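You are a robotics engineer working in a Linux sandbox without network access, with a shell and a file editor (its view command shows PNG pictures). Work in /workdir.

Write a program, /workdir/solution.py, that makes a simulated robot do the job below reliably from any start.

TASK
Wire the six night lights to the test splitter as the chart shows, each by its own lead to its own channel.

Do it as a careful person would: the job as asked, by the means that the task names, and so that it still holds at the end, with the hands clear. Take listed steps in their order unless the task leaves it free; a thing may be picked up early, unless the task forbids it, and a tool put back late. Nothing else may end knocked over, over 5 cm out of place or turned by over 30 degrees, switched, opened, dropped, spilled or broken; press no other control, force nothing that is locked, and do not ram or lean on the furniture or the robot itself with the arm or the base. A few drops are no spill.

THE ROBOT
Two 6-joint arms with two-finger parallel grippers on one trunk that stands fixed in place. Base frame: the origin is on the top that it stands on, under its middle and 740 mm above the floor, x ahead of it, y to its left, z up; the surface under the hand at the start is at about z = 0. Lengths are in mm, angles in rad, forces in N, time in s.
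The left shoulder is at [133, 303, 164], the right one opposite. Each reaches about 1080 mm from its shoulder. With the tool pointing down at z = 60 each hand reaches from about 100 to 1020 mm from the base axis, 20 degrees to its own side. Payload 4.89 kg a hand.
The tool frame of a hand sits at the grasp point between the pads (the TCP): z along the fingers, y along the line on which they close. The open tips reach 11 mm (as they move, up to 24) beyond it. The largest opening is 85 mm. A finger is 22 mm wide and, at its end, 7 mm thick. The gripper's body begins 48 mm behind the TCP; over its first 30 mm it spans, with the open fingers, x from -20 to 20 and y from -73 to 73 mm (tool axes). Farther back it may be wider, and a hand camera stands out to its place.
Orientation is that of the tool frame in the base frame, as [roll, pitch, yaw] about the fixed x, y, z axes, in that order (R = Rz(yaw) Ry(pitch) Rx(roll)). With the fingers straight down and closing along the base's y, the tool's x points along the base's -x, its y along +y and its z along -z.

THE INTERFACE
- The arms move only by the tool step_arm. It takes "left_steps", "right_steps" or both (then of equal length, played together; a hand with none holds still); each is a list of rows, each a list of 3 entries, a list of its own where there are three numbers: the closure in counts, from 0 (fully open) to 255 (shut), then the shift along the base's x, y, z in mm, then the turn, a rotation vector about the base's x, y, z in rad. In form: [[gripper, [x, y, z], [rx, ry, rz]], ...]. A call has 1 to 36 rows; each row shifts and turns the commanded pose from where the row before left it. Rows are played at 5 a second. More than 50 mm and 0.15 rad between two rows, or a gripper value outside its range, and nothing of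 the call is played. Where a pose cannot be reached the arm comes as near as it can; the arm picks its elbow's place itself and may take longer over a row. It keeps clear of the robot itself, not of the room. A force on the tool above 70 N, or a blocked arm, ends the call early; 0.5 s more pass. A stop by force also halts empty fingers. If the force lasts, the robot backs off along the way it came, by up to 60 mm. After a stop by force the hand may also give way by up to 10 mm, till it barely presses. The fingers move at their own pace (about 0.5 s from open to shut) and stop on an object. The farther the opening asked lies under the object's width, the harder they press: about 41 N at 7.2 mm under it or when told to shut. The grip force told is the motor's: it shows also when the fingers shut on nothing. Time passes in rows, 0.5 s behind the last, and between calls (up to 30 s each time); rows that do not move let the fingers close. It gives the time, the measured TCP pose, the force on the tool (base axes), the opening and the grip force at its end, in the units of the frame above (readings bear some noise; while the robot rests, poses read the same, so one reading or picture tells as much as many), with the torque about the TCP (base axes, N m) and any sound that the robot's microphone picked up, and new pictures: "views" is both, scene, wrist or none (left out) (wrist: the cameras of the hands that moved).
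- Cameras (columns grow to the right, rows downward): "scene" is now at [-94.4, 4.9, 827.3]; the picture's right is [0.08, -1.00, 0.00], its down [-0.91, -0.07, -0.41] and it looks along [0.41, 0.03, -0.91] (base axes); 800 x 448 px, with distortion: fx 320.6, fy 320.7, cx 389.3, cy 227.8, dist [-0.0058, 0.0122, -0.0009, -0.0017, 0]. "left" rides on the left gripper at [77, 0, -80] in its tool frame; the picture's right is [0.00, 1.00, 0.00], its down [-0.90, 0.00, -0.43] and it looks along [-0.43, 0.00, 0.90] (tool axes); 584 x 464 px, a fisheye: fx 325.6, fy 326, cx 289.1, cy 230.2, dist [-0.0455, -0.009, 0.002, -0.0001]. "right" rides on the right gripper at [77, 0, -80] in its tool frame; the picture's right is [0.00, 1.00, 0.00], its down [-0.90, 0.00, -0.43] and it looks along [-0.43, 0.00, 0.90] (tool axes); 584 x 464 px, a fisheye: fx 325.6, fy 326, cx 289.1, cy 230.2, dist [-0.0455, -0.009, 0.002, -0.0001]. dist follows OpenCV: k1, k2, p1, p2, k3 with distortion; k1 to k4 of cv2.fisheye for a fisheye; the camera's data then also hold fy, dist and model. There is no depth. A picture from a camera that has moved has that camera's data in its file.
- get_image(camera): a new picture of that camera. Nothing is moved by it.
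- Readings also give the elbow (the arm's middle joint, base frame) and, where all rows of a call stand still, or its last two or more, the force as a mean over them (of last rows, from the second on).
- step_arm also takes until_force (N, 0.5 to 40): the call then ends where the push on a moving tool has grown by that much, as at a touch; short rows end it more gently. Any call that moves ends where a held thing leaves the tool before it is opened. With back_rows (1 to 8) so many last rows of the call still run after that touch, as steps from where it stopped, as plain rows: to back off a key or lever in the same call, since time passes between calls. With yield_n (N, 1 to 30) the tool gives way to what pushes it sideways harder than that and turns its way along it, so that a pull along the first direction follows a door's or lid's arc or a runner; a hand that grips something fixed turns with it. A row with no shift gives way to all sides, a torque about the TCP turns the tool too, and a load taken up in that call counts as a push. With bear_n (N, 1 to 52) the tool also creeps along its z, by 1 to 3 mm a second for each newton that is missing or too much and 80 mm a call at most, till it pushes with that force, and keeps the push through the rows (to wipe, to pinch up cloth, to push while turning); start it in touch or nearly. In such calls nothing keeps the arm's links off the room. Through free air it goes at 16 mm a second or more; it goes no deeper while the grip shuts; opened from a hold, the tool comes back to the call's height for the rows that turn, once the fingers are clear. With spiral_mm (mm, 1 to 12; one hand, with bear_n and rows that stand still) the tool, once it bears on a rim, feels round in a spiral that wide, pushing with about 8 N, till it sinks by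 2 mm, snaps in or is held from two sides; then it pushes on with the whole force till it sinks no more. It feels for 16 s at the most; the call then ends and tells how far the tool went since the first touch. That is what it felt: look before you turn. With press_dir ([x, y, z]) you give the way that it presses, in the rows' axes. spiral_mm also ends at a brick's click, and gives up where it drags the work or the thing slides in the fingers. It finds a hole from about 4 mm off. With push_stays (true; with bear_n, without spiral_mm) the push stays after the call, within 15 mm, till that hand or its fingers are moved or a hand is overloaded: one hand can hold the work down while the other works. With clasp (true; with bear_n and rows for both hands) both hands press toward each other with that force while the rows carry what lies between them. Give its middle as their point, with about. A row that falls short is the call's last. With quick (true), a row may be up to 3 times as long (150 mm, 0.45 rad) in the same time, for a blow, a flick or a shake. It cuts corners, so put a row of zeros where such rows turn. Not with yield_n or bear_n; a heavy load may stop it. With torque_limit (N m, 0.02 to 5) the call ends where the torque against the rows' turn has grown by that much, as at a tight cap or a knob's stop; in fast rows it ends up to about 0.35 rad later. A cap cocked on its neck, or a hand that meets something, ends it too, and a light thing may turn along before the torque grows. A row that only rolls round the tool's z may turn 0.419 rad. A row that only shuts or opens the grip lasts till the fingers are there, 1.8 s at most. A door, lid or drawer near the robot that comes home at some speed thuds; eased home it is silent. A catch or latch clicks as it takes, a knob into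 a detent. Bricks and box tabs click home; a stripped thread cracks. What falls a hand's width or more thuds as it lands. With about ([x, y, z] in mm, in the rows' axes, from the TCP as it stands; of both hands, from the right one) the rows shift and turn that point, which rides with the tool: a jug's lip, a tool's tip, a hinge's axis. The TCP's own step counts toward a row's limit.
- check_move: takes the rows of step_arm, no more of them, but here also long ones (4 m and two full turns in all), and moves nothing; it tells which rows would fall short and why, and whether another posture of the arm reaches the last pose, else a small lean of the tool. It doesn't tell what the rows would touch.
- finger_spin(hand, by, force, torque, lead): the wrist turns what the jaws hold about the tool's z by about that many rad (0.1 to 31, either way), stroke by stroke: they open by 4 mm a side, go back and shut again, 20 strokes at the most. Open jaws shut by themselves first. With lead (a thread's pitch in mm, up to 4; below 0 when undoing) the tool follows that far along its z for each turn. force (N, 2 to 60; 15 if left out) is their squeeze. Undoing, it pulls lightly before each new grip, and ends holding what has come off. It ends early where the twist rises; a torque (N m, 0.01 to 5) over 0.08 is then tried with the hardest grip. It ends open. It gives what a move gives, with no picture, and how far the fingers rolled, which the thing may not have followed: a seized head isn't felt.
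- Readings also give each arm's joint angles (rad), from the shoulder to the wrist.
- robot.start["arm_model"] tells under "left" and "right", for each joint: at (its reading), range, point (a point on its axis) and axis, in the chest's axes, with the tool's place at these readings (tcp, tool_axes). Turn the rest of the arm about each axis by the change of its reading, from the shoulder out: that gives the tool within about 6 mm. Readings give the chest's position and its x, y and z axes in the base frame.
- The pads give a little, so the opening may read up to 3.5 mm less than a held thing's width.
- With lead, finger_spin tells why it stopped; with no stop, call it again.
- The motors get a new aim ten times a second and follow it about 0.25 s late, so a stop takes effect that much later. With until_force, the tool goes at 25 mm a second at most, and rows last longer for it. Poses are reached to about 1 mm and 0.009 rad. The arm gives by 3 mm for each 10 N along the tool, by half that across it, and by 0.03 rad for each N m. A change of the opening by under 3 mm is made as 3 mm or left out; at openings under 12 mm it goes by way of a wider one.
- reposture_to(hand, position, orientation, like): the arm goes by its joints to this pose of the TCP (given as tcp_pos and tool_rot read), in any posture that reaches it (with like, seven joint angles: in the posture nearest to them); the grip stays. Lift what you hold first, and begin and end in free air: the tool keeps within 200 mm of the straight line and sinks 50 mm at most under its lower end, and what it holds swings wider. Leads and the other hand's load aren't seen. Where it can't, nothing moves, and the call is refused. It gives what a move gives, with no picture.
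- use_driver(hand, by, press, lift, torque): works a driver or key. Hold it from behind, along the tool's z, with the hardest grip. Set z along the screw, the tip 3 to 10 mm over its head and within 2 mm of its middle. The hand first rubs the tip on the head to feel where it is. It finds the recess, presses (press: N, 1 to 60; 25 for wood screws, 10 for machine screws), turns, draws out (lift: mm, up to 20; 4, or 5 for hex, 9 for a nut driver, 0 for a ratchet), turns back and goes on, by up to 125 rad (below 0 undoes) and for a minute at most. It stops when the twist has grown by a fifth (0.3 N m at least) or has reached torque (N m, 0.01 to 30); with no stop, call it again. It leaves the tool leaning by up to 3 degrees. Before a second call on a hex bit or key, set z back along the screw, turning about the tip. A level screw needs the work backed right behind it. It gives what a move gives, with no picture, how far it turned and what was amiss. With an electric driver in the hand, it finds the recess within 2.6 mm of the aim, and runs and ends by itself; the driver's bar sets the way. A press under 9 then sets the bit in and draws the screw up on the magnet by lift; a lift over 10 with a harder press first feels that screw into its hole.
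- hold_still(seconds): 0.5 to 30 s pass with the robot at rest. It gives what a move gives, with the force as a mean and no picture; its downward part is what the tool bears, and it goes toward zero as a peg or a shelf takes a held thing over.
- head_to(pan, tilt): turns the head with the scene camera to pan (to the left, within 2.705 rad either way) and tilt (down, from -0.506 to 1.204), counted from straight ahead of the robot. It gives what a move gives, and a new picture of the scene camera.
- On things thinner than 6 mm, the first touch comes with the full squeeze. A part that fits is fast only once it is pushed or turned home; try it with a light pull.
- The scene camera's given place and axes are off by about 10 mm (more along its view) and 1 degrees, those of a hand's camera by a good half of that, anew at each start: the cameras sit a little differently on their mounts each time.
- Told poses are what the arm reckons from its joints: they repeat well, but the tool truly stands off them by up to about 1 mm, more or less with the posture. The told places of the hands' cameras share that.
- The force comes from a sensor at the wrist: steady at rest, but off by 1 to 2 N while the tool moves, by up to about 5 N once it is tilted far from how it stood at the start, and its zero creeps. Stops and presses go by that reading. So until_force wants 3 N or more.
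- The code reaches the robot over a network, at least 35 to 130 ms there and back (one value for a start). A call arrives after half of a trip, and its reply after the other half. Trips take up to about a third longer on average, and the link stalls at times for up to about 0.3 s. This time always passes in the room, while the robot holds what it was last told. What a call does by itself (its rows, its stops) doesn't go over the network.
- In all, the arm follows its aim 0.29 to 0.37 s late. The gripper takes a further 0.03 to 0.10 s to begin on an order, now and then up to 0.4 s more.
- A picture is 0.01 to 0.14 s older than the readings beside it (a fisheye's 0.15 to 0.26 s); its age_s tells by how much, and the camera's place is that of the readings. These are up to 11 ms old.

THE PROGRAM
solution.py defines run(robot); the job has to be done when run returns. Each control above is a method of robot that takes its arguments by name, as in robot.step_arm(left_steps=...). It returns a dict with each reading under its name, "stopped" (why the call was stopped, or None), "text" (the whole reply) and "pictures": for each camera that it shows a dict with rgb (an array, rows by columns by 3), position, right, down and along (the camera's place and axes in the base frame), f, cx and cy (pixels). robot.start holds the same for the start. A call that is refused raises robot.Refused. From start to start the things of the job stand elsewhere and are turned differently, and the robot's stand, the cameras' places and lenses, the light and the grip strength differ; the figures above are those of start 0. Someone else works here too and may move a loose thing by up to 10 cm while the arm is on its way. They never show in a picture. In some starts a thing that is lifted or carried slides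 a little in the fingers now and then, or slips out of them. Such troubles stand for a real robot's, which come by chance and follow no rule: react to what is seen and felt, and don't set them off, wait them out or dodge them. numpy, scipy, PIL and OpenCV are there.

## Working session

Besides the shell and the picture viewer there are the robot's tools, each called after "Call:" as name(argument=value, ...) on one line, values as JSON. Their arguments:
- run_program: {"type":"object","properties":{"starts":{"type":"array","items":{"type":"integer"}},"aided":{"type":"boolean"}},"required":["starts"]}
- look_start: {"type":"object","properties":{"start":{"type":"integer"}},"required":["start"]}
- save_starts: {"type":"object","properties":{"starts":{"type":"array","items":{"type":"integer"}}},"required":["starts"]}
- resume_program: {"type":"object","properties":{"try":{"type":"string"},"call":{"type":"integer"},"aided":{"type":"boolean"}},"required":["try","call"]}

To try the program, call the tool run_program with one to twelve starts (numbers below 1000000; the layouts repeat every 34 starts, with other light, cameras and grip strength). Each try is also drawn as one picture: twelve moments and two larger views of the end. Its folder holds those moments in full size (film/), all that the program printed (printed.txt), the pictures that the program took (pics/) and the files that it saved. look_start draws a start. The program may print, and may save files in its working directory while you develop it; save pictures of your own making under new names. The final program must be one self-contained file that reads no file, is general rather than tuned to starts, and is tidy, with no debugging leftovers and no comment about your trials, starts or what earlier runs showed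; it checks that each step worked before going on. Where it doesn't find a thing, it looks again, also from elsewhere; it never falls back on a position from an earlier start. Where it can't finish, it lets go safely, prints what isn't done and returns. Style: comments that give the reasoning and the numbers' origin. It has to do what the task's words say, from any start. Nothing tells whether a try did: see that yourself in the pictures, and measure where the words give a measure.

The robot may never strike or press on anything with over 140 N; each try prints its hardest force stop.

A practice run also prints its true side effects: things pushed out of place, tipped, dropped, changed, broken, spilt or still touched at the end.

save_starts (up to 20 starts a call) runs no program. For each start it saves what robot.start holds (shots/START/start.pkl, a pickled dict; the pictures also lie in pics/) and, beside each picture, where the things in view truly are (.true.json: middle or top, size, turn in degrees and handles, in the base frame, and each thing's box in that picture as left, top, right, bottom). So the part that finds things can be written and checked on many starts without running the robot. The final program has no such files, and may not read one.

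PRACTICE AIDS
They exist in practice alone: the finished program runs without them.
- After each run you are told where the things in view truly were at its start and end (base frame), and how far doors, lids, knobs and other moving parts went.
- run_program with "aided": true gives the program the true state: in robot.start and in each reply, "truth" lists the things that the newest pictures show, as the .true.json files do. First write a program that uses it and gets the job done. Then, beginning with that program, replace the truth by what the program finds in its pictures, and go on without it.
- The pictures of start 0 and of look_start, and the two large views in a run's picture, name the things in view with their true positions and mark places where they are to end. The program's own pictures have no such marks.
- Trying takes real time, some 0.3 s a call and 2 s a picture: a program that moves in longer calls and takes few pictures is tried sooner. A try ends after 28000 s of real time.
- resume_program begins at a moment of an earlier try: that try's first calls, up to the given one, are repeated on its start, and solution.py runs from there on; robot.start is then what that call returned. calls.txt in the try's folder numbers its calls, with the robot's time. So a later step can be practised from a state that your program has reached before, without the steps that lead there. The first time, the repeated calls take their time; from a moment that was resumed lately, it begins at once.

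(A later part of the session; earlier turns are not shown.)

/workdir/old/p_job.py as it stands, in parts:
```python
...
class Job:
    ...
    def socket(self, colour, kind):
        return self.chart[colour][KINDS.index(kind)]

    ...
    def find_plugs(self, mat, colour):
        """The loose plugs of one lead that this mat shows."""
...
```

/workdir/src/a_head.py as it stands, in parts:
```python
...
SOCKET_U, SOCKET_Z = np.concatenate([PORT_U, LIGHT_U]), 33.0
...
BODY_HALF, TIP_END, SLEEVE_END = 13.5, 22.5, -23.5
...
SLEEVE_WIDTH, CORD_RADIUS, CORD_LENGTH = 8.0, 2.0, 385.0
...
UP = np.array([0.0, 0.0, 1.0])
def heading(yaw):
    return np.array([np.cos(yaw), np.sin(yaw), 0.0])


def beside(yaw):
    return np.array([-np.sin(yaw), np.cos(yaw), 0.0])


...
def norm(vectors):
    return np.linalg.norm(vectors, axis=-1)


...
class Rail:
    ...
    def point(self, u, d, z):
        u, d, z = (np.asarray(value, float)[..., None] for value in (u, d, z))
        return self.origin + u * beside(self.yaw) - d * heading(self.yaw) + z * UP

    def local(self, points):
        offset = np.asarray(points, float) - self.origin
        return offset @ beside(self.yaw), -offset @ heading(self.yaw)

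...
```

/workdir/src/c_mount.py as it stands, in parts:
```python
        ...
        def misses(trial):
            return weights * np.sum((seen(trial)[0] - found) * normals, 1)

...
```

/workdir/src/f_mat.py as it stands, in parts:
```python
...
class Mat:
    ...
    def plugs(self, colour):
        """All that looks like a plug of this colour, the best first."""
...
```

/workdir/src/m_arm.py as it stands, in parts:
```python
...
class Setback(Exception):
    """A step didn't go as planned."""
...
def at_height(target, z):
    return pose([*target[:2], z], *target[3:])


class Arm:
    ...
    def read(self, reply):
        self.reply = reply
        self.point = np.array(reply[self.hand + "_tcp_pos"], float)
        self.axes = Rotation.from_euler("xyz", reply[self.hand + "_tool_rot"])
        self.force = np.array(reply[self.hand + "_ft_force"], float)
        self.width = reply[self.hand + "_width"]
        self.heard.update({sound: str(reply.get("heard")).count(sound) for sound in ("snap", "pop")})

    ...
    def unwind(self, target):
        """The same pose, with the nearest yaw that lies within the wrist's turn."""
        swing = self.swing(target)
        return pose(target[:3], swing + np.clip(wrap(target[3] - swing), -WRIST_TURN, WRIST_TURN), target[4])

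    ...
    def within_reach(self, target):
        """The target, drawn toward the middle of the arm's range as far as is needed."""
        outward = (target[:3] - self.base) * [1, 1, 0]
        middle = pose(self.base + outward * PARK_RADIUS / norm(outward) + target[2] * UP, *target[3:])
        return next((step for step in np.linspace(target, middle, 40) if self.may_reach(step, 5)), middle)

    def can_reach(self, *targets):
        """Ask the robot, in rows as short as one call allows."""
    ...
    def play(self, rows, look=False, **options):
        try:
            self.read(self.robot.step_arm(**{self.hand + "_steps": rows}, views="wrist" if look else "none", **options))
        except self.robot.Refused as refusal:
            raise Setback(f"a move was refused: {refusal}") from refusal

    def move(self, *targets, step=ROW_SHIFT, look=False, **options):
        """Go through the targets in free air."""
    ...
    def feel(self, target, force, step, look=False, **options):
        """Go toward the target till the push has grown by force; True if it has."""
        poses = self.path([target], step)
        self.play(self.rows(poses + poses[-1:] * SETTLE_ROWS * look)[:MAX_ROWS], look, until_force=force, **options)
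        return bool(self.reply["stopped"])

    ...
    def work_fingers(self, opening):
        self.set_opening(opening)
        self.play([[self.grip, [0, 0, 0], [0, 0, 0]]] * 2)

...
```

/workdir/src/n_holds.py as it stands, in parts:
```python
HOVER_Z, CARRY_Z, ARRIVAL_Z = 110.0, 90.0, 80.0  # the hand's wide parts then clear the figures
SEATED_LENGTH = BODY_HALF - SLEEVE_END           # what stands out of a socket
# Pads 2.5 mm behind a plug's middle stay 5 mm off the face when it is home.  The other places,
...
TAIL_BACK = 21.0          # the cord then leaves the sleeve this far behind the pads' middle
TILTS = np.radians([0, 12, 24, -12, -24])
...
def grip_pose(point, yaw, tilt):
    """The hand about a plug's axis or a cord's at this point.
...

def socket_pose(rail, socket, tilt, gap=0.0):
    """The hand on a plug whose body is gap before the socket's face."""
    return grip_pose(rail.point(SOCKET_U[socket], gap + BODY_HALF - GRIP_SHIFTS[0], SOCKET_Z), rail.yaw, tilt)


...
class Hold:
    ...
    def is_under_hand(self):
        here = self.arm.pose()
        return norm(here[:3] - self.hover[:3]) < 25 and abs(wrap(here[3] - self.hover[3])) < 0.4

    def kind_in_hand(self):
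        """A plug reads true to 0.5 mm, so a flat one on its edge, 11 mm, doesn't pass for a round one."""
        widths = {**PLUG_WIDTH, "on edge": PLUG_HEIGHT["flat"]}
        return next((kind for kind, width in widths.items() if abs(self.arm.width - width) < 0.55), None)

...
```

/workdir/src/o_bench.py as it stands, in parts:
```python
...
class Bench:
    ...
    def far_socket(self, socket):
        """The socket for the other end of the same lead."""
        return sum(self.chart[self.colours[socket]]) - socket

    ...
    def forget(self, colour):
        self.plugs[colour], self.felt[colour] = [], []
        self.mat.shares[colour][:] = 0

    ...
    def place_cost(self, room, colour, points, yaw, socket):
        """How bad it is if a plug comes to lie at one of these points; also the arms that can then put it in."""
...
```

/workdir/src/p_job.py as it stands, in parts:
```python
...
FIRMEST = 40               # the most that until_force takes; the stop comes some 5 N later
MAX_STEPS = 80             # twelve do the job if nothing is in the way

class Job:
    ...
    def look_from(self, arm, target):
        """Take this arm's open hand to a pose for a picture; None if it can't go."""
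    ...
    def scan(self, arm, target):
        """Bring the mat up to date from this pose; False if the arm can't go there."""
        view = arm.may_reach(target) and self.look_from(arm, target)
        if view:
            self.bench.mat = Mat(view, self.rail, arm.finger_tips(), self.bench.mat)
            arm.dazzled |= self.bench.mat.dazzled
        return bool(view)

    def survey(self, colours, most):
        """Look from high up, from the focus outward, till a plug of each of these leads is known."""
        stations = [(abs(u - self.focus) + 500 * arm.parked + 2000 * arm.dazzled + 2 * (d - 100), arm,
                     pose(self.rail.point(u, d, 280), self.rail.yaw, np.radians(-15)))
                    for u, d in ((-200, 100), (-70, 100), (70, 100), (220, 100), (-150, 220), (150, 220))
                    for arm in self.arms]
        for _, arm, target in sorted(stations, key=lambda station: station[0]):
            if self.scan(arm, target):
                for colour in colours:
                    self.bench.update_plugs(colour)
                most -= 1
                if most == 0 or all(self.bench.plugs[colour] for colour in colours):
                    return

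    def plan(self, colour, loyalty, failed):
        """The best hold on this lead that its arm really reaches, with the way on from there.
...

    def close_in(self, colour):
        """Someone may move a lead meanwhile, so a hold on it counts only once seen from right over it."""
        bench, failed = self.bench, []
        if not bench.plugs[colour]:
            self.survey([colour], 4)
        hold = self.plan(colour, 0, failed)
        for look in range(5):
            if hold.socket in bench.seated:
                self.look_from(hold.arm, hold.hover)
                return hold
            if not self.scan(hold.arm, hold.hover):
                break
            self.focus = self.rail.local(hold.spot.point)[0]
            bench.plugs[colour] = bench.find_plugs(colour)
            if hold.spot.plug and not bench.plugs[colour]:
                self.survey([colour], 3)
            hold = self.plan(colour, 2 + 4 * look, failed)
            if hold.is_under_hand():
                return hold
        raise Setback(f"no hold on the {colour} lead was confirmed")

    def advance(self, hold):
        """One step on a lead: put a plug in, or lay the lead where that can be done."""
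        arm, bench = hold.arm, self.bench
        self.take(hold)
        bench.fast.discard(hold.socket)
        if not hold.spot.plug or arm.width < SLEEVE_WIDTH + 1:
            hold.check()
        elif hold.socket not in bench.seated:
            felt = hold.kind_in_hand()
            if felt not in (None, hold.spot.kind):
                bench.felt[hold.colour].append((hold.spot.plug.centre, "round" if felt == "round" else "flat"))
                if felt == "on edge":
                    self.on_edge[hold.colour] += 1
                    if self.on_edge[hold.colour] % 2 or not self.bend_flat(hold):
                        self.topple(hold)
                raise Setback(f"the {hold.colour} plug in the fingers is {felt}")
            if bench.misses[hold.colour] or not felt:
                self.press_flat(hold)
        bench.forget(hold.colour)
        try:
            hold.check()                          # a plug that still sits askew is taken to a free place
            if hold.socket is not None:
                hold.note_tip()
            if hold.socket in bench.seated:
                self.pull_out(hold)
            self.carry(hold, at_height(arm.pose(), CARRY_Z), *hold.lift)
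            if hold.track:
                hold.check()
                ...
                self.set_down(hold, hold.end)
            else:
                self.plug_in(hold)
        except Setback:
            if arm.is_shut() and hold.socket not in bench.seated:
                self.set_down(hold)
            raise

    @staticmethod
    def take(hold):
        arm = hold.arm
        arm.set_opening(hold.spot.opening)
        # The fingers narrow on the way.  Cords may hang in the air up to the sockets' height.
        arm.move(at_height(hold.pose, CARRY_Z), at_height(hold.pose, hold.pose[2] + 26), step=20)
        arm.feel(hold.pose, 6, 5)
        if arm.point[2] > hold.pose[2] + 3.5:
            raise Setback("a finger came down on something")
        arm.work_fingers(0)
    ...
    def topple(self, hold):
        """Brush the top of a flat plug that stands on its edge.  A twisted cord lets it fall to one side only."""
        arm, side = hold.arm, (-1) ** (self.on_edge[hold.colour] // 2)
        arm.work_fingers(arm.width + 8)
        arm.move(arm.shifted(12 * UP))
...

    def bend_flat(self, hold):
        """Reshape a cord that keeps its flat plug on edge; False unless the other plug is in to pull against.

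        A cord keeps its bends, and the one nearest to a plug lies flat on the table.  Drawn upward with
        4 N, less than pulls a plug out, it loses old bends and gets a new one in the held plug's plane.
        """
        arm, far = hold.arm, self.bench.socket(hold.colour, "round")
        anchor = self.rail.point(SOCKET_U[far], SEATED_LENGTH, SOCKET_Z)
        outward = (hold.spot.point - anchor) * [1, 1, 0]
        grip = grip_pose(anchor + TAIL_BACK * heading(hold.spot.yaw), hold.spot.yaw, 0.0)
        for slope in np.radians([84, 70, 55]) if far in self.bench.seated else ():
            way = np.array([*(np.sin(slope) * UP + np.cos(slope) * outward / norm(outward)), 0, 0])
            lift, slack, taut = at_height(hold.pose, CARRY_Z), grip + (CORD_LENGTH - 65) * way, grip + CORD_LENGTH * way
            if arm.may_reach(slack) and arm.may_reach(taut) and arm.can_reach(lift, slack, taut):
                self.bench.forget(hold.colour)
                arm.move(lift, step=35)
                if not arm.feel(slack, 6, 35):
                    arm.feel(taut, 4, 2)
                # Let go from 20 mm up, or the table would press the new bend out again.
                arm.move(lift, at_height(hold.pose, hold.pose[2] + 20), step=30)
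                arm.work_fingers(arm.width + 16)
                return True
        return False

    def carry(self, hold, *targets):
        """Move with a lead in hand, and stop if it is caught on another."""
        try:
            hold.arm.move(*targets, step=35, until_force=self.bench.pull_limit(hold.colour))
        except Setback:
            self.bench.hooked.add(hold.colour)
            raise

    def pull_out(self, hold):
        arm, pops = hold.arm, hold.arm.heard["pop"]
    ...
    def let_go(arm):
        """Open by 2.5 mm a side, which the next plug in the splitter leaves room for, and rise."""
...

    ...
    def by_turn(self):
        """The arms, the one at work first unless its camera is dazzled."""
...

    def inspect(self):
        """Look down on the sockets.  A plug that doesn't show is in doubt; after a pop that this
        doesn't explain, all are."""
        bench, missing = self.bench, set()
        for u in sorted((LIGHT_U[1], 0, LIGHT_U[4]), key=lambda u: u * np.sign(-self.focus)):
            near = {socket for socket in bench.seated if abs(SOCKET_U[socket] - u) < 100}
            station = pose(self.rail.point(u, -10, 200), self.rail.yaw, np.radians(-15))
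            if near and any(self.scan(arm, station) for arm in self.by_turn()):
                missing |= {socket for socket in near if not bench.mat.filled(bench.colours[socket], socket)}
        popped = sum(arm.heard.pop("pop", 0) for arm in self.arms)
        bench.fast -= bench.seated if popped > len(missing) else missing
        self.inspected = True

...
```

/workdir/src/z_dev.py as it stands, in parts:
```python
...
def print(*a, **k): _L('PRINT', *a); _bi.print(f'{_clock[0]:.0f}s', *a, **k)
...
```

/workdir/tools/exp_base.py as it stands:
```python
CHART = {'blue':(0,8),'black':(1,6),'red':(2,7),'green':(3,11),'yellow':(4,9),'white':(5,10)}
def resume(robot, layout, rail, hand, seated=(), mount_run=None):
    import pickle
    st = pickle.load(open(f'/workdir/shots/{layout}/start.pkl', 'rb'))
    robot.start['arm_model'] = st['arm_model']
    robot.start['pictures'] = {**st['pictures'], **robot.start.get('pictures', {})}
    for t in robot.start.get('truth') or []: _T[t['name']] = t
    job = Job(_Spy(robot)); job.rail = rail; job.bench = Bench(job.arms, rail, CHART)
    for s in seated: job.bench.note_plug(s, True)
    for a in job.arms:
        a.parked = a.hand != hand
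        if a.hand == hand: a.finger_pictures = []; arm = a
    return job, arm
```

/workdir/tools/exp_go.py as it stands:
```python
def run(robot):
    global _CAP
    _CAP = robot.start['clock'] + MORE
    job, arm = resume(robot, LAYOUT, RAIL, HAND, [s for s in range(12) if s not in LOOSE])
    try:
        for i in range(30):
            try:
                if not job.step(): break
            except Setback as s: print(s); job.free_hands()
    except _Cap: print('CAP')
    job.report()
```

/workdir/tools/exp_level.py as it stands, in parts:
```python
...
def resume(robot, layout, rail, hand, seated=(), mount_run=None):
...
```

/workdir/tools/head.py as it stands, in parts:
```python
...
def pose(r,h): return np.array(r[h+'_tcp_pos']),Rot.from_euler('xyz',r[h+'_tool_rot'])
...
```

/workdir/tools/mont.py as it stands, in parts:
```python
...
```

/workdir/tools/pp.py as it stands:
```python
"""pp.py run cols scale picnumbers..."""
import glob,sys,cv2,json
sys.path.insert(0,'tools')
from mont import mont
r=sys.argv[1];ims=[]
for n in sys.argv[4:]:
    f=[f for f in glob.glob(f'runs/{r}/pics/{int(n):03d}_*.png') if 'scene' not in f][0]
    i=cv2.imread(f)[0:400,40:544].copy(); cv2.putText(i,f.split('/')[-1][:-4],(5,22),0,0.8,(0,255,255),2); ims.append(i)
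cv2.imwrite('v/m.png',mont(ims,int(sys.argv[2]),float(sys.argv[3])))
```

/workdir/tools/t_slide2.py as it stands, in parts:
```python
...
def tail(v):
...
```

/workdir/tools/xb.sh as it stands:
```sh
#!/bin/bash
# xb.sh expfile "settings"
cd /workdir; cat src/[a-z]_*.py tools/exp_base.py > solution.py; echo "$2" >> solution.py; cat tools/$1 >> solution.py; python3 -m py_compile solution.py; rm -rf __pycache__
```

```bash
cd /workdir; python - <<'EOF'
import re
p='src/p_job.py'; s=open(p).read()
old=s[s.index("    def close_in(self, colour):"):s.index("    def advance(self, hold):")]
new='''    def close_in(self, colour):
        """Someone may move a lead meanwhile, so a hold on it counts only once seen from right over it.

        A kinked cord may prop its plug up at the tail.  The hand looks from behind, where such a plug's
        outline is lost, so in doubt the camera itself, 54 mm behind the leaning hand, goes over the spot.
        """
        bench, rail, failed = self.bench, self.rail, []
        in_doubt = len(bench.misses[colour]) > 1
        if not bench.plugs[colour]:
            self.survey([colour], 4)
        hold = self.plan(colour, 0, failed)
        for look in range(5):
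            if hold.socket in bench.seated:
                self.look_from(hold.arm, hold.hover)
                return hold
            spot, (u, d) = hold.spot, rail.local(hold.spot.point)
            steep = in_doubt and self.scan(hold.arm, station(rail, u, d - 54, LOW_LOOK_Z))
            if not (steep or self.scan(hold.arm, hold.hover)):
                break
            self.focus, bench.plugs[colour] = u, bench.find_plugs(colour)
            if spot.plug and not bench.plugs[colour]:
                in_doubt, steep = not steep, False
                self.survey([colour], 3)
            hold = self.plan(colour, 2 + 4 * look, failed)
            if hold.is_under_hand() or (steep and norm(hold.spot.point - spot.point) < 40
                                        and self.look_from(hold.arm, hold.hover)):
                return hold
        raise Setback(f"no hold on the {colour} lead was confirmed")

'''
s=s.replace(old,new)
old=s[s.index("            felt = hold.kind_in_hand()\n"):s.index("        bench.forget(hold.colour)\n        try:")]
new='''            self.square_up(hold)
'''
s=s.replace(old,new)
s=s.replace('''    @staticmethod
    def press_flat(hold):''','''    def square_up(self, hold):
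        """Get a loose plug square between the pads; if it is not what it seemed, note that and give it up."""
        bench, felt = self.bench, hold.kind_in_hand()
        if not felt or felt == hold.spot.kind and bench.misses[hold.colour]:
            self.press_flat(hold)
            if hold.spot.kind == "flat" and hold.kind_in_hand() == "on edge":     # it lay over halfway there
                felt = "on edge"
        if felt not in (None, hold.spot.kind):
            bench.felt[hold.colour].append((hold.spot.plug.centre, "round" if felt == "round" else "flat"))
            if felt == "on edge":
                self.on_edge[hold.colour] += 1
                if self.on_edge[hold.colour] % 2 or not self.bend_flat(hold):
                    self.topple(hold)
            raise Setback(f"the {hold.colour} plug in the fingers is {felt}")

    @staticmethod
    def press_flat(hold):''')
s=s.replace('''        stations = [(abs(u - self.focus) + 500 * arm.parked + 2000 * arm.dazzled + 2 * (d - 100), arm,
                     pose(self.rail.point(u, d, 280), self.rail.yaw, np.radians(-15)))
''','''        stations = [(abs(u - self.focus) + 500 * arm.parked + 2000 * arm.dazzled + 2 * (d - 100), arm,
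                     station(self.rail, u, d, HIGH_LOOK_Z))
''')
s=s.replace("key=lambda station: station[0]","key=lambda entry: entry[0]")
s=s.replace('''            station = pose(self.rail.point(u, -10, 200), self.rail.yaw, np.radians(-15))
            if near and any(self.scan(arm, station) for arm in self.by_turn()):
''','''            if near and any(self.scan(arm, station(self.rail, u, -10, LOW_LOOK_Z)) for arm in self.by_turn()):
''')
s=s.replace('''            lift, slack, taut = at_height(hold.pose, CARRY_Z), grip + (CORD_LENGTH - 65) * way, grip + CORD_LENGTH * way
''','''            lift, taut = at_height(hold.pose, CARRY_Z), grip + CORD_LENGTH * way
            slack = taut - 65 * way
''')
open(p,'w').write(s)
p='src/n_holds.py'; s=open(p).read()
s=s.replace('''SEATED_LENGTH = BODY_HALF''','''LOW_LOOK_Z, HIGH_LOOK_Z = 200.0, 280.0           # the camera then sees 0.9 and 1.2 mm a pixel
SEATED_LENGTH = BODY_HALF''',1)
s=s.replace('''def socket_pose(''','''def station(rail, u, d, z):
    """A pose for a picture of the table: leaning forward, the hand looks nearly straight down."""
    return pose(rail.point(u, d, z), rail.yaw, np.radians(-15))


def socket_pose(''',1)
open(p,'w').write(s)
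p='tools/exp_base.py'; s=open(p).read()
s=s.replace("    robot.start['pictures'] = {**st['pictures'], **robot.start.get('pictures', {})}\n","    robot.start['pictures'] = st['pictures']\n").replace("a.finger_pictures = []; arm = a","arm = a")
open(p,'w').write(s)
EOF
tools/xb.sh exp_go.py "LAYOUT,RAIL,HAND,LOOSE,MORE=352,Rail(444.3,330.2,0.0),'left',(0,),500"; awk 'length>120' src/[a-y]*.py
```

```text
(no output)
```

Call:
resume_program(try="037_start352", call=365, aided=true)

```text
start 352: the program ran to its end; ended at 1350 s after 172 calls; force stops 0; side effects: none; picture: runs/043_start352/film.png
truly, at the start (base frame, mm): black lead middle [319.0, 261.0, 5.0]; black flat plug middle [358.0, 371.0, 7.0], turned 149.0 degrees; black round plug middle [395.0, 350.0, 6.0], turned 158.0 degrees; red lead middle [268.0, 513.0, 2.0]; red flat plug middle [192.0, 601.0, 6.0], turned -149.0 degrees; red round plug middle [226.0, 622.0, 6.0], turned -149.0 degrees; blue lead middle [369.0, 19.0, 2.0]; blue flat plug middle [365.0, 136.0, 6.0], turned 172.0 degrees; blue round plug middle [404.0, 131.0, 6.0], turned 172.0 degrees; yellow lead middle [204.0, 161.0, 2.0]; yellow flat plug middle [176.0, 274.0, 6.0], turned -176.0 degrees; yellow round plug middle [216.0, 277.0, 6.0], turned -176.0 degrees; white lead middle [333.0, 284.0, 3.0]; white flat plug middle [255.0, 370.0, 6.0], turned -151.0 degrees; white round plug middle [289.0, 393.0, 6.0], turned -147.0 degrees; green lead middle [360.0, 469.0, 2.0]
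truly, at the end (base frame, mm): black lead middle [358.0, 523.0, 13.0]; black flat plug middle [431.0, 376.0, 33.0], turned 91.0 degrees; black round plug middle [431.0, 668.0, 33.0], turned -90.0 degrees; red lead middle [355.0, 459.0, 30.0]; red flat plug middle [431.0, 345.0, 33.0], turned -90.0 degrees; red round plug middle [431.0, 575.0, 33.0], turned 91.0 degrees; blue lead middle [383.0, 385.0, 36.0]; blue flat plug middle [431.0, 408.0, 33.0], turned 90.0 degrees; blue round plug middle [431.0, 482.0, 33.0], turned 91.0 degrees; yellow lead middle [344.0, 280.0, 12.0]; yellow flat plug middle [431.0, 284.0, 33.0], turned 90.0 degrees; yellow round plug middle [431.0, 178.0, 33.0], turned 89.0 degrees; white lead middle [363.0, 219.0, 15.0]; white flat plug middle [431.0, 252.0, 33.0], turned 92.0 degrees; white round plug middle [431.0, 85.0, 33.0], turned 89.0 degrees; green lead middle [368.0, 163.0, 19.0]
990s the blue plug in the fingers is on edge
1037s the blue plug in the fingers is on edge
1062s the blue plug in the fingers is on edge
1110s the blue plug in the fingers is on edge
1137s the blue plug in the fingers is on edge
1175s the blue plug in the fingers is on edge
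1350s All six lights are wired.
```

```bash
cd /workdir; python tools/sum.py 043_start352 | cut -c1-330; grep "find_plugs\|bend_flat" runs/043_start352/log.txt | cut -c1-170
```

```text
#11 986s L2 <left blue flat ->0 at [244.6 261.9  26.9] yaw 151 tilt 12 c 1.0> w11.3 inhand[ 2.1 -0.2 13.1] tilt68
    990s PRINT the blue plug in the fingers is on edge
#26 1010s L2 <left blue flat ->0 at [241.9 260.6  26.9] yaw 147 tilt 12 c 3.5> w11.3 inhand[ 1.7  0.  12.9] tilt67
    1037s PRINT the blue plug in the fingers is on edge
#46 1058s L3 <left blue flat ->0 at [240.6 266.1  26.9] yaw 130 tilt 12 c 11.0> w11.3 inhand[-9.9 -0.   5.9] tilt0
    1062s PRINT the blue plug in the fingers is on edge
#64 1097s L3 <right blue flat ->0 at [246.2 319.7  26.9] yaw -102 tilt 12 c 1.3> w10.9 inhand[-3.4 -0.2 15. ] tilt71
    1110s PRINT the blue plug in the fingers is on edge
#83 1133s L3 <right blue flat ->0 at [253.4 321.2  26.9] yaw -142 tilt 12 c 4.4> w10.9 inhand[-8.8 -0.1 16. ] tilt70
    1137s PRINT the blue plug in the fingers is on edge
#100 1162s L3 <right blue flat ->0 at [260.4 310.7  26.9] yaw -137 tilt 12 c 12.3> w10.9 inhand[-5.8 -0.3 15.1] tilt69
    1175s PRINT the blue plug in the fingers is on edge
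#116 1202s L2 <left blue round ->8 at [428.3 482.2  52.5] yaw 0 tilt 0 c 16.0 land [293. 211.] tc3.5> w12.1 inhand[-1.7  0.5 19. ] tilt90
    1204s #117 1204.1s move<pull_out l [408.3 482.7  51.7] F[-0.3 -0.4  0.3] w12.1 HEARD pop |12:11.6* |32:15.5
#140 1280s L3 <right blue flat ->0 at [226.6 329.7  26.9] yaw -102 tilt 12 c 5.0> w16.8 inhand[-9.3 -0.  23. ] tilt90 ~wz26.5/25.0 ~wz32.8/16.8 ~Pz32.6/17.2 ~wz32.5/25.0 ~fz27.4/25.0 ~wz27.5/17.2 |12:6.5 |19:10.7* |32:13.2
#169 1344s L4 <right blue flat ->0 at [226.6 329.7  26.9] yaw -102 tilt 12 c 5.0> w6.2
    1350s PRINT All six lights are wired.
   = find_plugs  -> [<blue flat [240. 265.] 153 s0.81 err[0.5,5.1,71] z14>]
   = find_plugs  -> [<blue flat [239. 265.] 151 s0.78 err[0.3,6.6,69] z14>]
   = find_plugs  -> [<blue flat [237. 263.] 147 s0.76 err[-1.0,4.8,65] z14>]
   = find_plugs  -> [<blue flat [236. 264.] 147 s0.79 err[0.5,6.1,65] z14>]
#28 1011.4s move<bend_flat<square_up l [241.  260.8  90.1] F[ 0.9 -0.2 -1.1] w11.3
#29 1027.2s feel<bend_flat<square_up l [369.4 467.6 370.7] F[ 0.1 -0.9 -0.9] w10.9 uf6
#30 1031.9s feel<bend_flat<square_up l [367.7 464.2 406.9] F[-0.3 -0.2 -4.5] w10.9 uf4 STOP
#31 1035.8s move<bend_flat<square_up l [242.2 259.9  47.2] F[0.5 0.4 0. ] w10.9
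#32 1037.0s work_fingers<bend_flat<square_up l [241.7 260.7  47.4] F[ 0.7  0.5 -0.6] w26.9
   = find_plugs  -> [<blue flat [231. 272.] 124 s0.56 err[-3.6,-0.6,92] z23>]
   = find_plugs  -> [<blue flat [236. 271.] 130 s0.52 err[0.5,-3.3,98] z23>]
   = find_plugs  -> [<blue flat [242. 315.] -96 s0.77 err[-3.2,-0.1,-84] z13>]
   = find_plugs  -> [<blue flat [245. 313.] -102 s0.78 err[-0.0,-1.1,-90] z13>]
#66 1098.1s move<bend_flat<square_up r [246.8 318.9  91. ] F[ 1.  -0.7  0.2] w10.9
#67 1106.5s feel<bend_flat<square_up r [270.4 329.8 273.6] F[ 2.7  1.4 -3.3] w10.9 uf6 STOP
#68 1109.0s move<bend_flat<square_up r [245.  318.7  47.8] F[ 1.3 -0.2  0. ] w10.9
#69 1110.3s work_fingers<bend_flat<square_up r [245.  318.6  47.8] F[ 1.2 -0.7  0.3] w26.9
   = find_plugs  -> [<blue flat [243. 314.] -130 s0.62 err[-0.9,-1.4,-71] z13>]
   = find_plugs  -> [<blue flat [243. 313.] -142 s0.80 err[-0.2,-2.5,-83] z13>]
   = find_plugs  -> [<blue flat [253. 305.] -126 s0.63 err[-1.0,-0.6,-65] z13>]
   = find_plugs  -> [<blue flat [253. 304.] -137 s0.78 err[-0.3,-1.3,-76] z13>]
#102 1163.4s move<bend_flat<square_up r [260.5 311.   90.5] F[ 1.6 -0.7 -0.2] w10.9
#103 1171.4s feel<bend_flat<square_up r [270.4 324.8 261.4] F[ 3.5  2.2 -3.3] w10.9 uf6 STOP
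#104 1173.7s move<bend_flat<square_up r [259.5 309.7  47.6] F[ 1.1 -0.6  0.1] w10.9
#105 1175.1s work_fingers<bend_flat<square_up r [259.4 309.6  47.6] F[ 1.4 -0.8  0.2] w26.9
   = find_plugs  -> [<blue flat [252. 306.] -147 s0.71 err[0.8,-2.4,-25] z13>]
   = find_plugs  -> [<blue flat [221. 316.] -102 s0.73 err[0.6,-2.5,2] z6>]
   = find_plugs  -> [<blue flat [224. 317.] -102 s0.78 err[-0.5,-0.3,2] z6>]
```

```bash
cd /workdir; ls runs/043_start352/pics | grep png | tr '\n' ' '; grep " PIC" runs/043_start352/log.txt | cut -d' ' -f1,3 | tr '\n' ' '
```

```text
413_left.png 415_left.png 419_left.png 424_left.png 430_left.png 434_left.png 439_left.png 449_left.png 453_left.png 457_left.png 460_left.png 466_left.png 471_right.png 476_right.png 479_right.png 487_right.png 491_right.png 495_right.png 498_right.png 504_right.png 509_right.png 513_right.png 516_right.png 524_right.png 529_left.png 532_left.png 538_left.png 545_left.png 550_right.png 554_right.png 557_right.png 569_right.png 577_right.png 580_left.png 582_left.png 584_left.png 587_left.png #2 move<look_from<scan<survey #6 move<look_from<scan<close_in #11 work_fingers<take #17 move<look_from<scan<survey #21 move<look_from<scan<close_in #26 work_fingers<take #35 move<look_from<scan<survey #39 move<look_from<scan<close_in #43 move<look_from<close_in #46 work_fingers<take #52 move<look_from<scan<survey #57 move<look_from<scan<close_in #61 move<look_from<close_in #64 work_fingers<take #72 move<look_from<scan<survey #76 move<look_from<scan<close_in #80 move<look_from<close_in #83 work_fingers<take #89 move<look_from<scan<survey #93 move<look_from<scan<close_in #97 move<look_from<close_in #100 work_fingers<take #108 move<look_from<scan<survey #113 move<look_from<close_in #116 work_fingers<take #121 feel<sight_socket<plug_in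 #128 move<look_from<scan<survey #133 move<look_from<scan<close_in #137 move<look_from<close_in #140 work_fingers<take #151 feel<sight_socket<plug_in #159 move<look_from<scan<inspect #162 move<look_from<scan<inspect #164 move<look_from<scan<inspect #166 move<look_from<press_home #169 work_fingers<take<press_home 
```

```bash
cd /workdir; python tools/pp.py 043_start352 4 0.75 424 457 460 466 476 479 487 495 498 516 554 557
```

```text
(no output)
```

View /workdir/v/m.png

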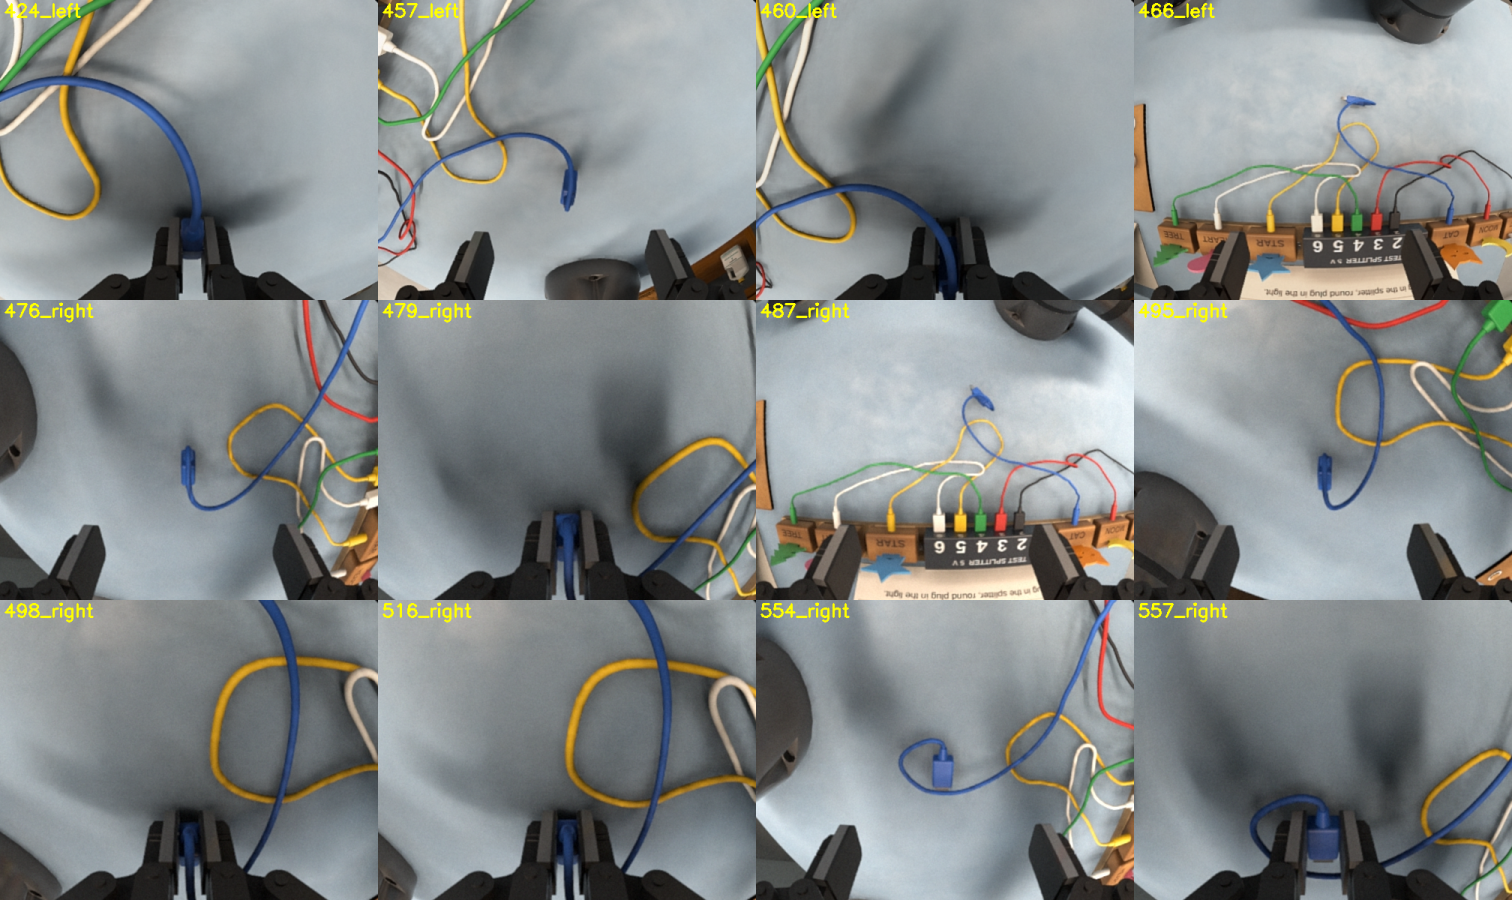

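```bash
cd /workdir; for d in runs/0{19,24,31,32,37}_*; do n=$(grep -c "on edge" $d/printed.txt); [ $n -gt 0 ] && echo "$d $n $(grep 'on edge' $d/printed.txt | sed 's/.*the \([a-z]*\) plug.*/\1/' | uniq -c | tr -s ' \n' ' ') pops $(grep -c pop $d/calls.txt) $(tail -1 $d/printed.txt)"; done; ls -d runs/0{19,24,31,32,37}_* | wc -l; head -5 runs/037_start352/calls.txt; cat runs/03{2,7}_*/printed.txt | sed 's/[0-9.]* mm/N mm/; s/\(red\|blue\|green\|yellow\|white\|black\)/C/' | cut -c1-110 | sort | uniq -c | sort -rn | head -30
```

```text
runs/032_start349 2  2 black  pops 0 All six lights are wired.
runs/037_start352 55  55 blue  pops 0 Not done: the blue lead's flat plug.
runs/037_start353 55  55 white  pops 0 Not done: the white lead's flat plug.
runs/037_start370 34  34 red  pops 0 All six lights are wired.
60
1 5.5 s step_arm
2 10.1 s step_arm
3 11.2 s head_to
4 13.6 s check_move
5 19.5 s step_arm
    146 Trying again: the C plug in the fingers is on edge.
     22 All six lights are wiC.
      4 Trying again: the C flat plug didn't go in.
      2 Trying again: the fingers are N mm apart, not square on the C lead.
      2 Trying again: the C round plug didn't go in.
      2 Trying again: no hold on the C lead is in reach.
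      2 Not done: the C lead's flat plug.
      1 Trying again: the right arm was stopped: stopped in row 12 (right hand): the force on the tool changed by as m
      1 Trying again: the left arm was stopped: stopped in row 22 (left hand): the force on the tool changed by as muc
      1 Trying again: the left arm was stopped: stopped in row 19 (left hand): the force on the tool changed by as muc
      1 Trying again: the left arm was stopped: stopped in row 10 (left hand): the force on the tool changed by as muc
      1 Trying again: something lies before the socket.
```

```bash
cd /workdir; python - <<'EOF'
p='src/p_job.py'; s=open(p).read()
old=s[s.index("    def bend_flat(self, hold):"):s.index("    def carry(self, hold")]
new='''    def bend_flat(self, hold):
        """Reshape a cord that keeps its flat plug on edge; False unless the other plug is in to pull against.

        A cord keeps its bends, and the one nearest to a plug comes to lie flat on the table.  Drawn taut
        with 4 N, less than pulls a plug out, it loses them.  Lowered with the plug pointing back along
        it, it gets an upright hook in the plug's own plane, which falls over when it is let go.
        """
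        arm, bench, far = hold.arm, self.bench, self.bench.socket(hold.colour, "round")
        anchor, room = self.rail.point(SOCKET_U[far], SEATED_LENGTH, SOCKET_Z), bench.mat.room(hold.colour)

        def cost(yaw):
            landing = anchor * [1, 1, 0] - HOOK_SPAN * heading(yaw) + np.outer([-1, 0, 1], HOOK_Z * beside(yaw))
            return bench.place_cost(room, hold.colour, landing, yaw, bench.far_socket(far))[0]

        yaws = sorted(self.rail.yaw + np.radians(np.arange(-70, 71, 10)), key=cost)[:8] if far in bench.seated else ()
        for yaw, slope in itertools.product(yaws, np.radians([75, 55])):
            lift, grip = at_height(hold.pose, CARRY_Z), grip_pose(anchor + TAIL_BACK * heading(yaw), yaw, 0.0)
            slack, taut = (grip + length * pose(np.sin(slope) * UP - np.cos(slope) * heading(yaw), 0)
                           for length in (CORD_LENGTH - 65, CORD_LENGTH))
            end = grip_pose(anchor + (TAIL_BACK - HOOK_SPAN) * heading(yaw) + (HOOK_Z - SOCKET_Z) * UP, yaw, 0.0)
            if all(map(arm.may_reach, (slack, taut, end))) and arm.can_reach(lift, slack, taut, end):
                bench.forget(hold.colour)
                arm.move(lift, step=35)
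                halfway = arm.within_reach((arm.unwind(lift) + arm.unwind(slack)) / 2)
                if not (arm.feel(halfway, 6, 35) or arm.feel(slack, 6, 35)) and arm.feel(taut, 4, 2):
                    pass
                if arm.feel(end, 6, 30):          # the cord is wound round another, and too short for that
                    arm.move(lift, at_height(hold.pose, end[2]), step=30)
                arm.work_fingers(arm.width + 16)
                return True
        return False

'''
s=s.replace(old,new)
s=s.replace("MAX_STEPS = 80 ","HOOK_SPAN, HOOK_Z = 285.0, 45.0   # a hook this high takes up the cord's last 100 mm\nMAX_STEPS = 80 ")
open(p,'w').write(s)
EOF
cat > tools/exp_hook.py <<'EOF'
def state(colour, tag):
    t = _T.get(f'{colour} flat plug'); print(tag, t and (t['centre'], t['yaw'], t.get('tilt')))
def run(robot):
    global _CAP
    _CAP = 1e9
    job, arm = resume(robot, LAYOUT, RAIL, HAND, [s for s in range(12) if s != CHART[COLOUR][0]])
    bench, rail = job.bench, job.rail
    job.survey([COLOUR], 3); state(COLOUR, 'before')
    for rep in range(REPS):
        hold = job.close_in(COLOUR); arm = hold.arm
        job.take(hold); print('width', arm.width, hold.spot.plug is not None, hold.socket)
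        if arm.width > 14: print('flat now'); break
        print(job.bend_flat(hold), arm.pose())
        arm.play([[arm.grip, [0, 0, 0], [0, 0, 0]]] * 3, look=True)
        job.let_go(arm); bench.misses[COLOUR] += [None, None]
        job.survey([COLOUR], 3); state(COLOUR, 'after')
EOF
tools/xb.sh exp_hook.py "LAYOUT,RAIL,HAND,COLOUR,REPS=352,Rail(444.3,330.2,0.0),'left','blue',2"
```

```text
(no output)
```

Call:
resume_program(try="037_start352", call=365, aided=true)

```text
start 352: the program ran to its end; ended at 1055 s after 34 calls; force stops 0; side effects: nl lead blue a is still touched; picture: runs/044_start352/film.png
truly, at the start (base frame, mm): black lead middle [319.0, 261.0, 5.0]; black flat plug middle [358.0, 371.0, 7.0], turned 149.0 degrees; black round plug middle [395.0, 350.0, 6.0], turned 158.0 degrees; red lead middle [268.0, 513.0, 2.0]; red flat plug middle [192.0, 601.0, 6.0], turned -149.0 degrees; red round plug middle [226.0, 622.0, 6.0], turned -149.0 degrees; blue lead middle [369.0, 19.0, 2.0]; blue flat plug middle [365.0, 136.0, 6.0], turned 172.0 degrees; blue round plug middle [404.0, 131.0, 6.0], turned 172.0 degrees; yellow lead middle [204.0, 161.0, 2.0]; yellow flat plug middle [176.0, 274.0, 6.0], turned -176.0 degrees; yellow round plug middle [216.0, 277.0, 6.0], turned -176.0 degrees; white lead middle [333.0, 284.0, 3.0]; white flat plug middle [255.0, 370.0, 6.0], turned -151.0 degrees; white round plug middle [289.0, 393.0, 6.0], turned -147.0 degrees; green lead middle [360.0, 469.0, 2.0]
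truly, at the end (base frame, mm): black lead middle [358.0, 523.0, 13.0]; black flat plug middle [431.0, 376.0, 33.0], turned 91.0 degrees; black round plug middle [431.0, 668.0, 33.0], turned -90.0 degrees; red lead middle [355.0, 458.0, 30.0]; red flat plug middle [431.0, 345.0, 33.0], turned -90.0 degrees; red round plug middle [431.0, 575.0, 33.0], turned 90.0 degrees; blue lead middle [329.0, 348.0, 28.0]; blue flat plug middle [256.0, 292.0, 7.0], turned 89.0 degrees; blue round plug middle [431.0, 482.0, 34.0], turned 90.0 degrees; yellow lead middle [344.0, 280.0, 13.0]; yellow flat plug middle [431.0, 283.0, 33.0], turned 90.0 degrees; yellow round plug middle [431.0, 178.0, 33.0], turned 89.0 degrees; white lead middle [365.0, 220.0, 16.0]; white flat plug middle [431.0, 252.0, 33.0], turned 92.0 degrees; white round plug middle [431.0, 85.0, 33.0], turned 89.0 degrees; green lead middle [368.0, 162.0, 19.0]
971s before ([245.0, 264.0, 14.0], 172.0, 68)
986s width 11.3 True 0
1025s True [274.7  253.7   64.9    1.04  -0.01]
1030s after ([256.0, 291.0, 8.0], 89.0, 82)
1055s width 16.8 True 0
1055s flat now
```

```bash
cd /workdir; grep "bend_flat" runs/044_start352/log.txt | cut -c1-170; python tools/pp.py 044_start352 3 0.85 $(ls runs/044_start352/pics | grep png | cut -d_ -f1 | tail -6)
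```

```text
#13 987.6s move<bend_flat l [244.  261.8  89.6] F[ 0.3  0.5 -0.6] w11.3
#14 995.3s feel<bend_flat l [311. 345. 226.] F[-0.4 -1.3 -1.3] w10.9 uf6
#15 1002.8s feel<bend_flat l [376.5 429.4 361.6] F[-0.6 -0.5 -0.9] w10.9 uf6
#16 1007.5s feel<bend_flat l [371.5 419.8 395.7] F[ 0.4  0.4 -4.3] w10.9 uf4 STOP
#17 1023.5s feel<bend_flat l [274.7 253.7  64.9] F[-0.2  0.  -0.7] w10.9 uf6
#18 1024.8s work_fingers<bend_flat l [274.7 253.7  64.9] F[-0.3 -0.1 -0.3] w26.9
```

View /workdir/v/m.png

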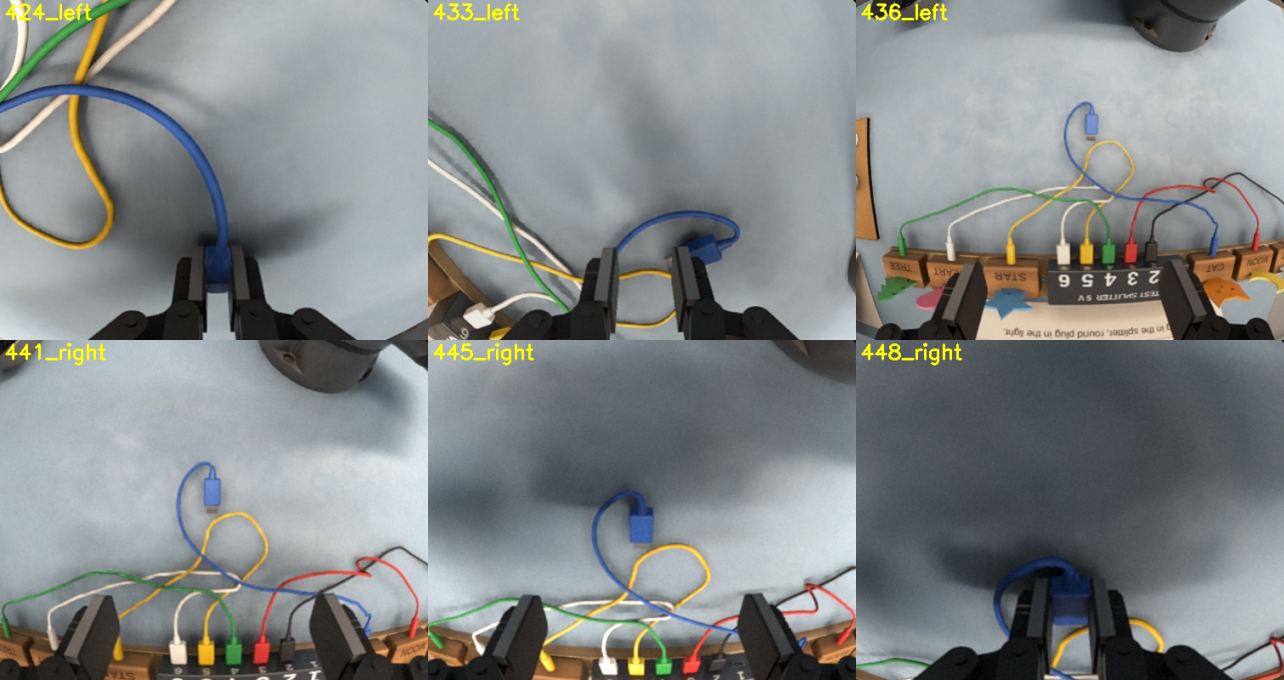

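```bash
cd /workdir; python - <<'EOF'
p='src/p_job.py'; s=open(p).read()
old=s[s.index("    def bend_flat(self, hold):"):s.index("    def carry(self, hold")]
new='''    def bend_flat(self, hold):
        """Reshape a cord that keeps its flat plug on edge; False unless the other plug is in to pull against.

        A cord keeps its bends, and the one nearest to a plug comes to lie flat on the table.  Drawn taut
        with 4 N, less than pulls a plug out, it loses them.  Lowered with the plug pointing back along
        it, it gets an upright hook in the plug's own plane, which falls over when it is let go.
        """
        arm, bench, far = hold.arm, self.bench, self.bench.socket(hold.colour, "round")
        anchor, room = self.rail.point(SOCKET_U[far], SEATED_LENGTH, SOCKET_Z), bench.mat.room(hold.colour)

        def hook(yaw):
            return anchor * [1, 1, 0] - HOOK_SPAN * heading(yaw) + np.outer([-1, 0, 1], HOOK_Z * beside(yaw))

        yaws = sorted(self.rail.yaw + np.radians(np.arange(-70, 71, 10)),
                      key=lambda yaw: bench.place_cost(room, hold.colour, hook(yaw), yaw, bench.far_socket(far))[0])
        for yaw, slope in itertools.product(yaws[:8] if far in bench.seated else (), np.radians([80, 60])):
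            way, ahead = np.sin(slope) * UP - np.cos(slope) * heading(yaw), TAIL_BACK * heading(yaw)
            lift, end = at_height(hold.pose, CARRY_Z), grip_pose(hook(yaw)[1] + ahead + HOOK_Z * UP, yaw, 0.0)
            # Leaning back during the pull leaves the hook wide enough for a finger.
            slack, taut = (grip_pose(anchor + ahead + length * way, yaw, TILTS.max())
                           for length in (CORD_LENGTH - 50, CORD_LENGTH + 20))
            halfway = arm.within_reach((arm.unwind(lift) + arm.unwind(slack)) / 2)
            if all(map(arm.may_reach, (slack, taut, end))) and arm.can_reach(lift, halfway, slack, taut, end):
                bench.forget(hold.colour)
                arm.move(lift, step=35)
                if not (arm.feel(halfway, 6, 35) or arm.feel(slack, 6, 35)):
                    arm.feel(taut, 4, 2)
                if arm.feel(end, 6, 30):          # the cord is wound round another, and too short for that
                    arm.move(at_height(hold.pose, end[2]), step=30)
                arm.work_fingers(arm.width + 16)
                return True
        return False

'''
s=s.replace(old,new)
open(p,'w').write(s)
EOF
tools/xb.sh exp_hook.py "LAYOUT,RAIL,HAND,COLOUR,REPS=352,Rail(444.3,330.2,0.0),'left','blue',2"
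```

```text
(no output)
```

Call:
resume_program(try="037_start352", call=365, aided=true)

```text
start 352: the program crashed; ended at 1053 s after 33 calls; force stops 0; side effects: none; picture: runs/045_start352/film.png
truly, at the start (base frame, mm): black lead middle [319.0, 261.0, 5.0]; black flat plug middle [358.0, 371.0, 7.0], turned 149.0 degrees; black round plug middle [395.0, 350.0, 6.0], turned 158.0 degrees; red lead middle [268.0, 513.0, 2.0]; red flat plug middle [192.0, 601.0, 6.0], turned -149.0 degrees; red round plug middle [226.0, 622.0, 6.0], turned -149.0 degrees; blue lead middle [369.0, 19.0, 2.0]; blue flat plug middle [365.0, 136.0, 6.0], turned 172.0 degrees; blue round plug middle [404.0, 131.0, 6.0], turned 172.0 degrees; yellow lead middle [204.0, 161.0, 2.0]; yellow flat plug middle [176.0, 274.0, 6.0], turned -176.0 degrees; yellow round plug middle [216.0, 277.0, 6.0], turned -176.0 degrees; white lead middle [333.0, 284.0, 3.0]; white flat plug middle [255.0, 370.0, 6.0], turned -151.0 degrees; white round plug middle [289.0, 393.0, 6.0], turned -147.0 degrees; green lead middle [360.0, 469.0, 2.0]
truly, at the end (base frame, mm): black lead middle [358.0, 523.0, 13.0]; black flat plug middle [431.0, 376.0, 33.0], turned 91.0 degrees; black round plug middle [431.0, 668.0, 33.0], turned -90.0 degrees; red lead middle [355.0, 458.0, 30.0]; red flat plug middle [431.0, 345.0, 33.0], turned -90.0 degrees; red round plug middle [431.0, 575.0, 33.0], turned 90.0 degrees; blue lead middle [313.0, 374.0, 30.0]; blue flat plug middle [254.0, 367.0, 11.0], turned 68.0 degrees; blue round plug middle [430.0, 482.0, 33.0], turned 90.0 degrees; yellow lead middle [345.0, 281.0, 13.0]; yellow flat plug middle [431.0, 283.0, 33.0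], turned 90.0 degrees; yellow round plug middle [431.0, 178.0, 33.0], turned 89.0 degrees; white lead middle [364.0, 220.0, 16.0]; white flat plug middle [431.0, 252.0, 33.0], turned 92.0 degrees; white round plug middle [431.0, 85.0, 33.0], turned 89.0 degrees; green lead middle [367.0, 162.0, 19.0]
971s before ([245.0, 264.0, 14.0], 172.0, 68)
986s width 11.3 True 0
1026s True [274.8  253.6   64.4    1.05  -0.  ]
1031s after ([254.0, 367.0, 11.0], 68.0, 65)
1052s width 12.1 True 8
Traceback (most recent call last):
  File "solution.py", line 1738, in run
    print(job.bend_flat(hold), arm.pose())
          ~~~~~~~~~~~~~^^^^^^
  File "solution.py", line 1411, in bend_flat
    arm.move(lift, step=35)
    ~~~~~~~~^^^^^^^^^^^^^^^
  File "solution.py", line 689, in move
    raise Setback(f"the {self.hand} arm was stopped: {self.reply['stopped']}")
<run_path>.Setback: the left arm was stopped: stopped in row 2 (left hand): the held thing left the tool; the commanded pose is now the measured one
```

```bash
cd /workdir; r=$(ls runs | tail -1); grep "bend_flat" runs/$r/log.txt | cut -c1-170; python tools/pp.py $r 3 0.7 $(ls runs/$r/pics | grep png | cut -d_ -f1 | tail -3)
```

```text
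#13 987.5s move<bend_flat l [243.4 261.8  89.6] F[ 0.7  0.8 -0.8] w11.3
#14 995.7s feel<bend_flat l [315.  352.1 237.8] F[ 0.3 -0.1 -0.8] w10.9 uf6
#15 1003.8s feel<bend_flat l [384.6 441.6 384.1] F[-1.7 -0.6  0. ] w10.9 uf6
#16 1007.6s feel<bend_flat l [382.1 437.8 410.8] F[-0.4  0.6 -3.6] w10.9 uf4 STOP
#17 1024.6s feel<bend_flat l [274.7 253.6  64.3] F[-0.1 -0.5 -0.1] w10.9 uf6
#18 1025.8s work_fingers<bend_flat l [274.8 253.6  64.4] F[-0.3 -0.6  0. ] w26.9
#33 1052.8s move<bend_flat l [428.5 482.2  90.7] F[-0.8 -0.9 -0.2] w0.0 STOP !!stopped in row 2 (left hand): the held thing left the tool; the commanded pose is now the m
```

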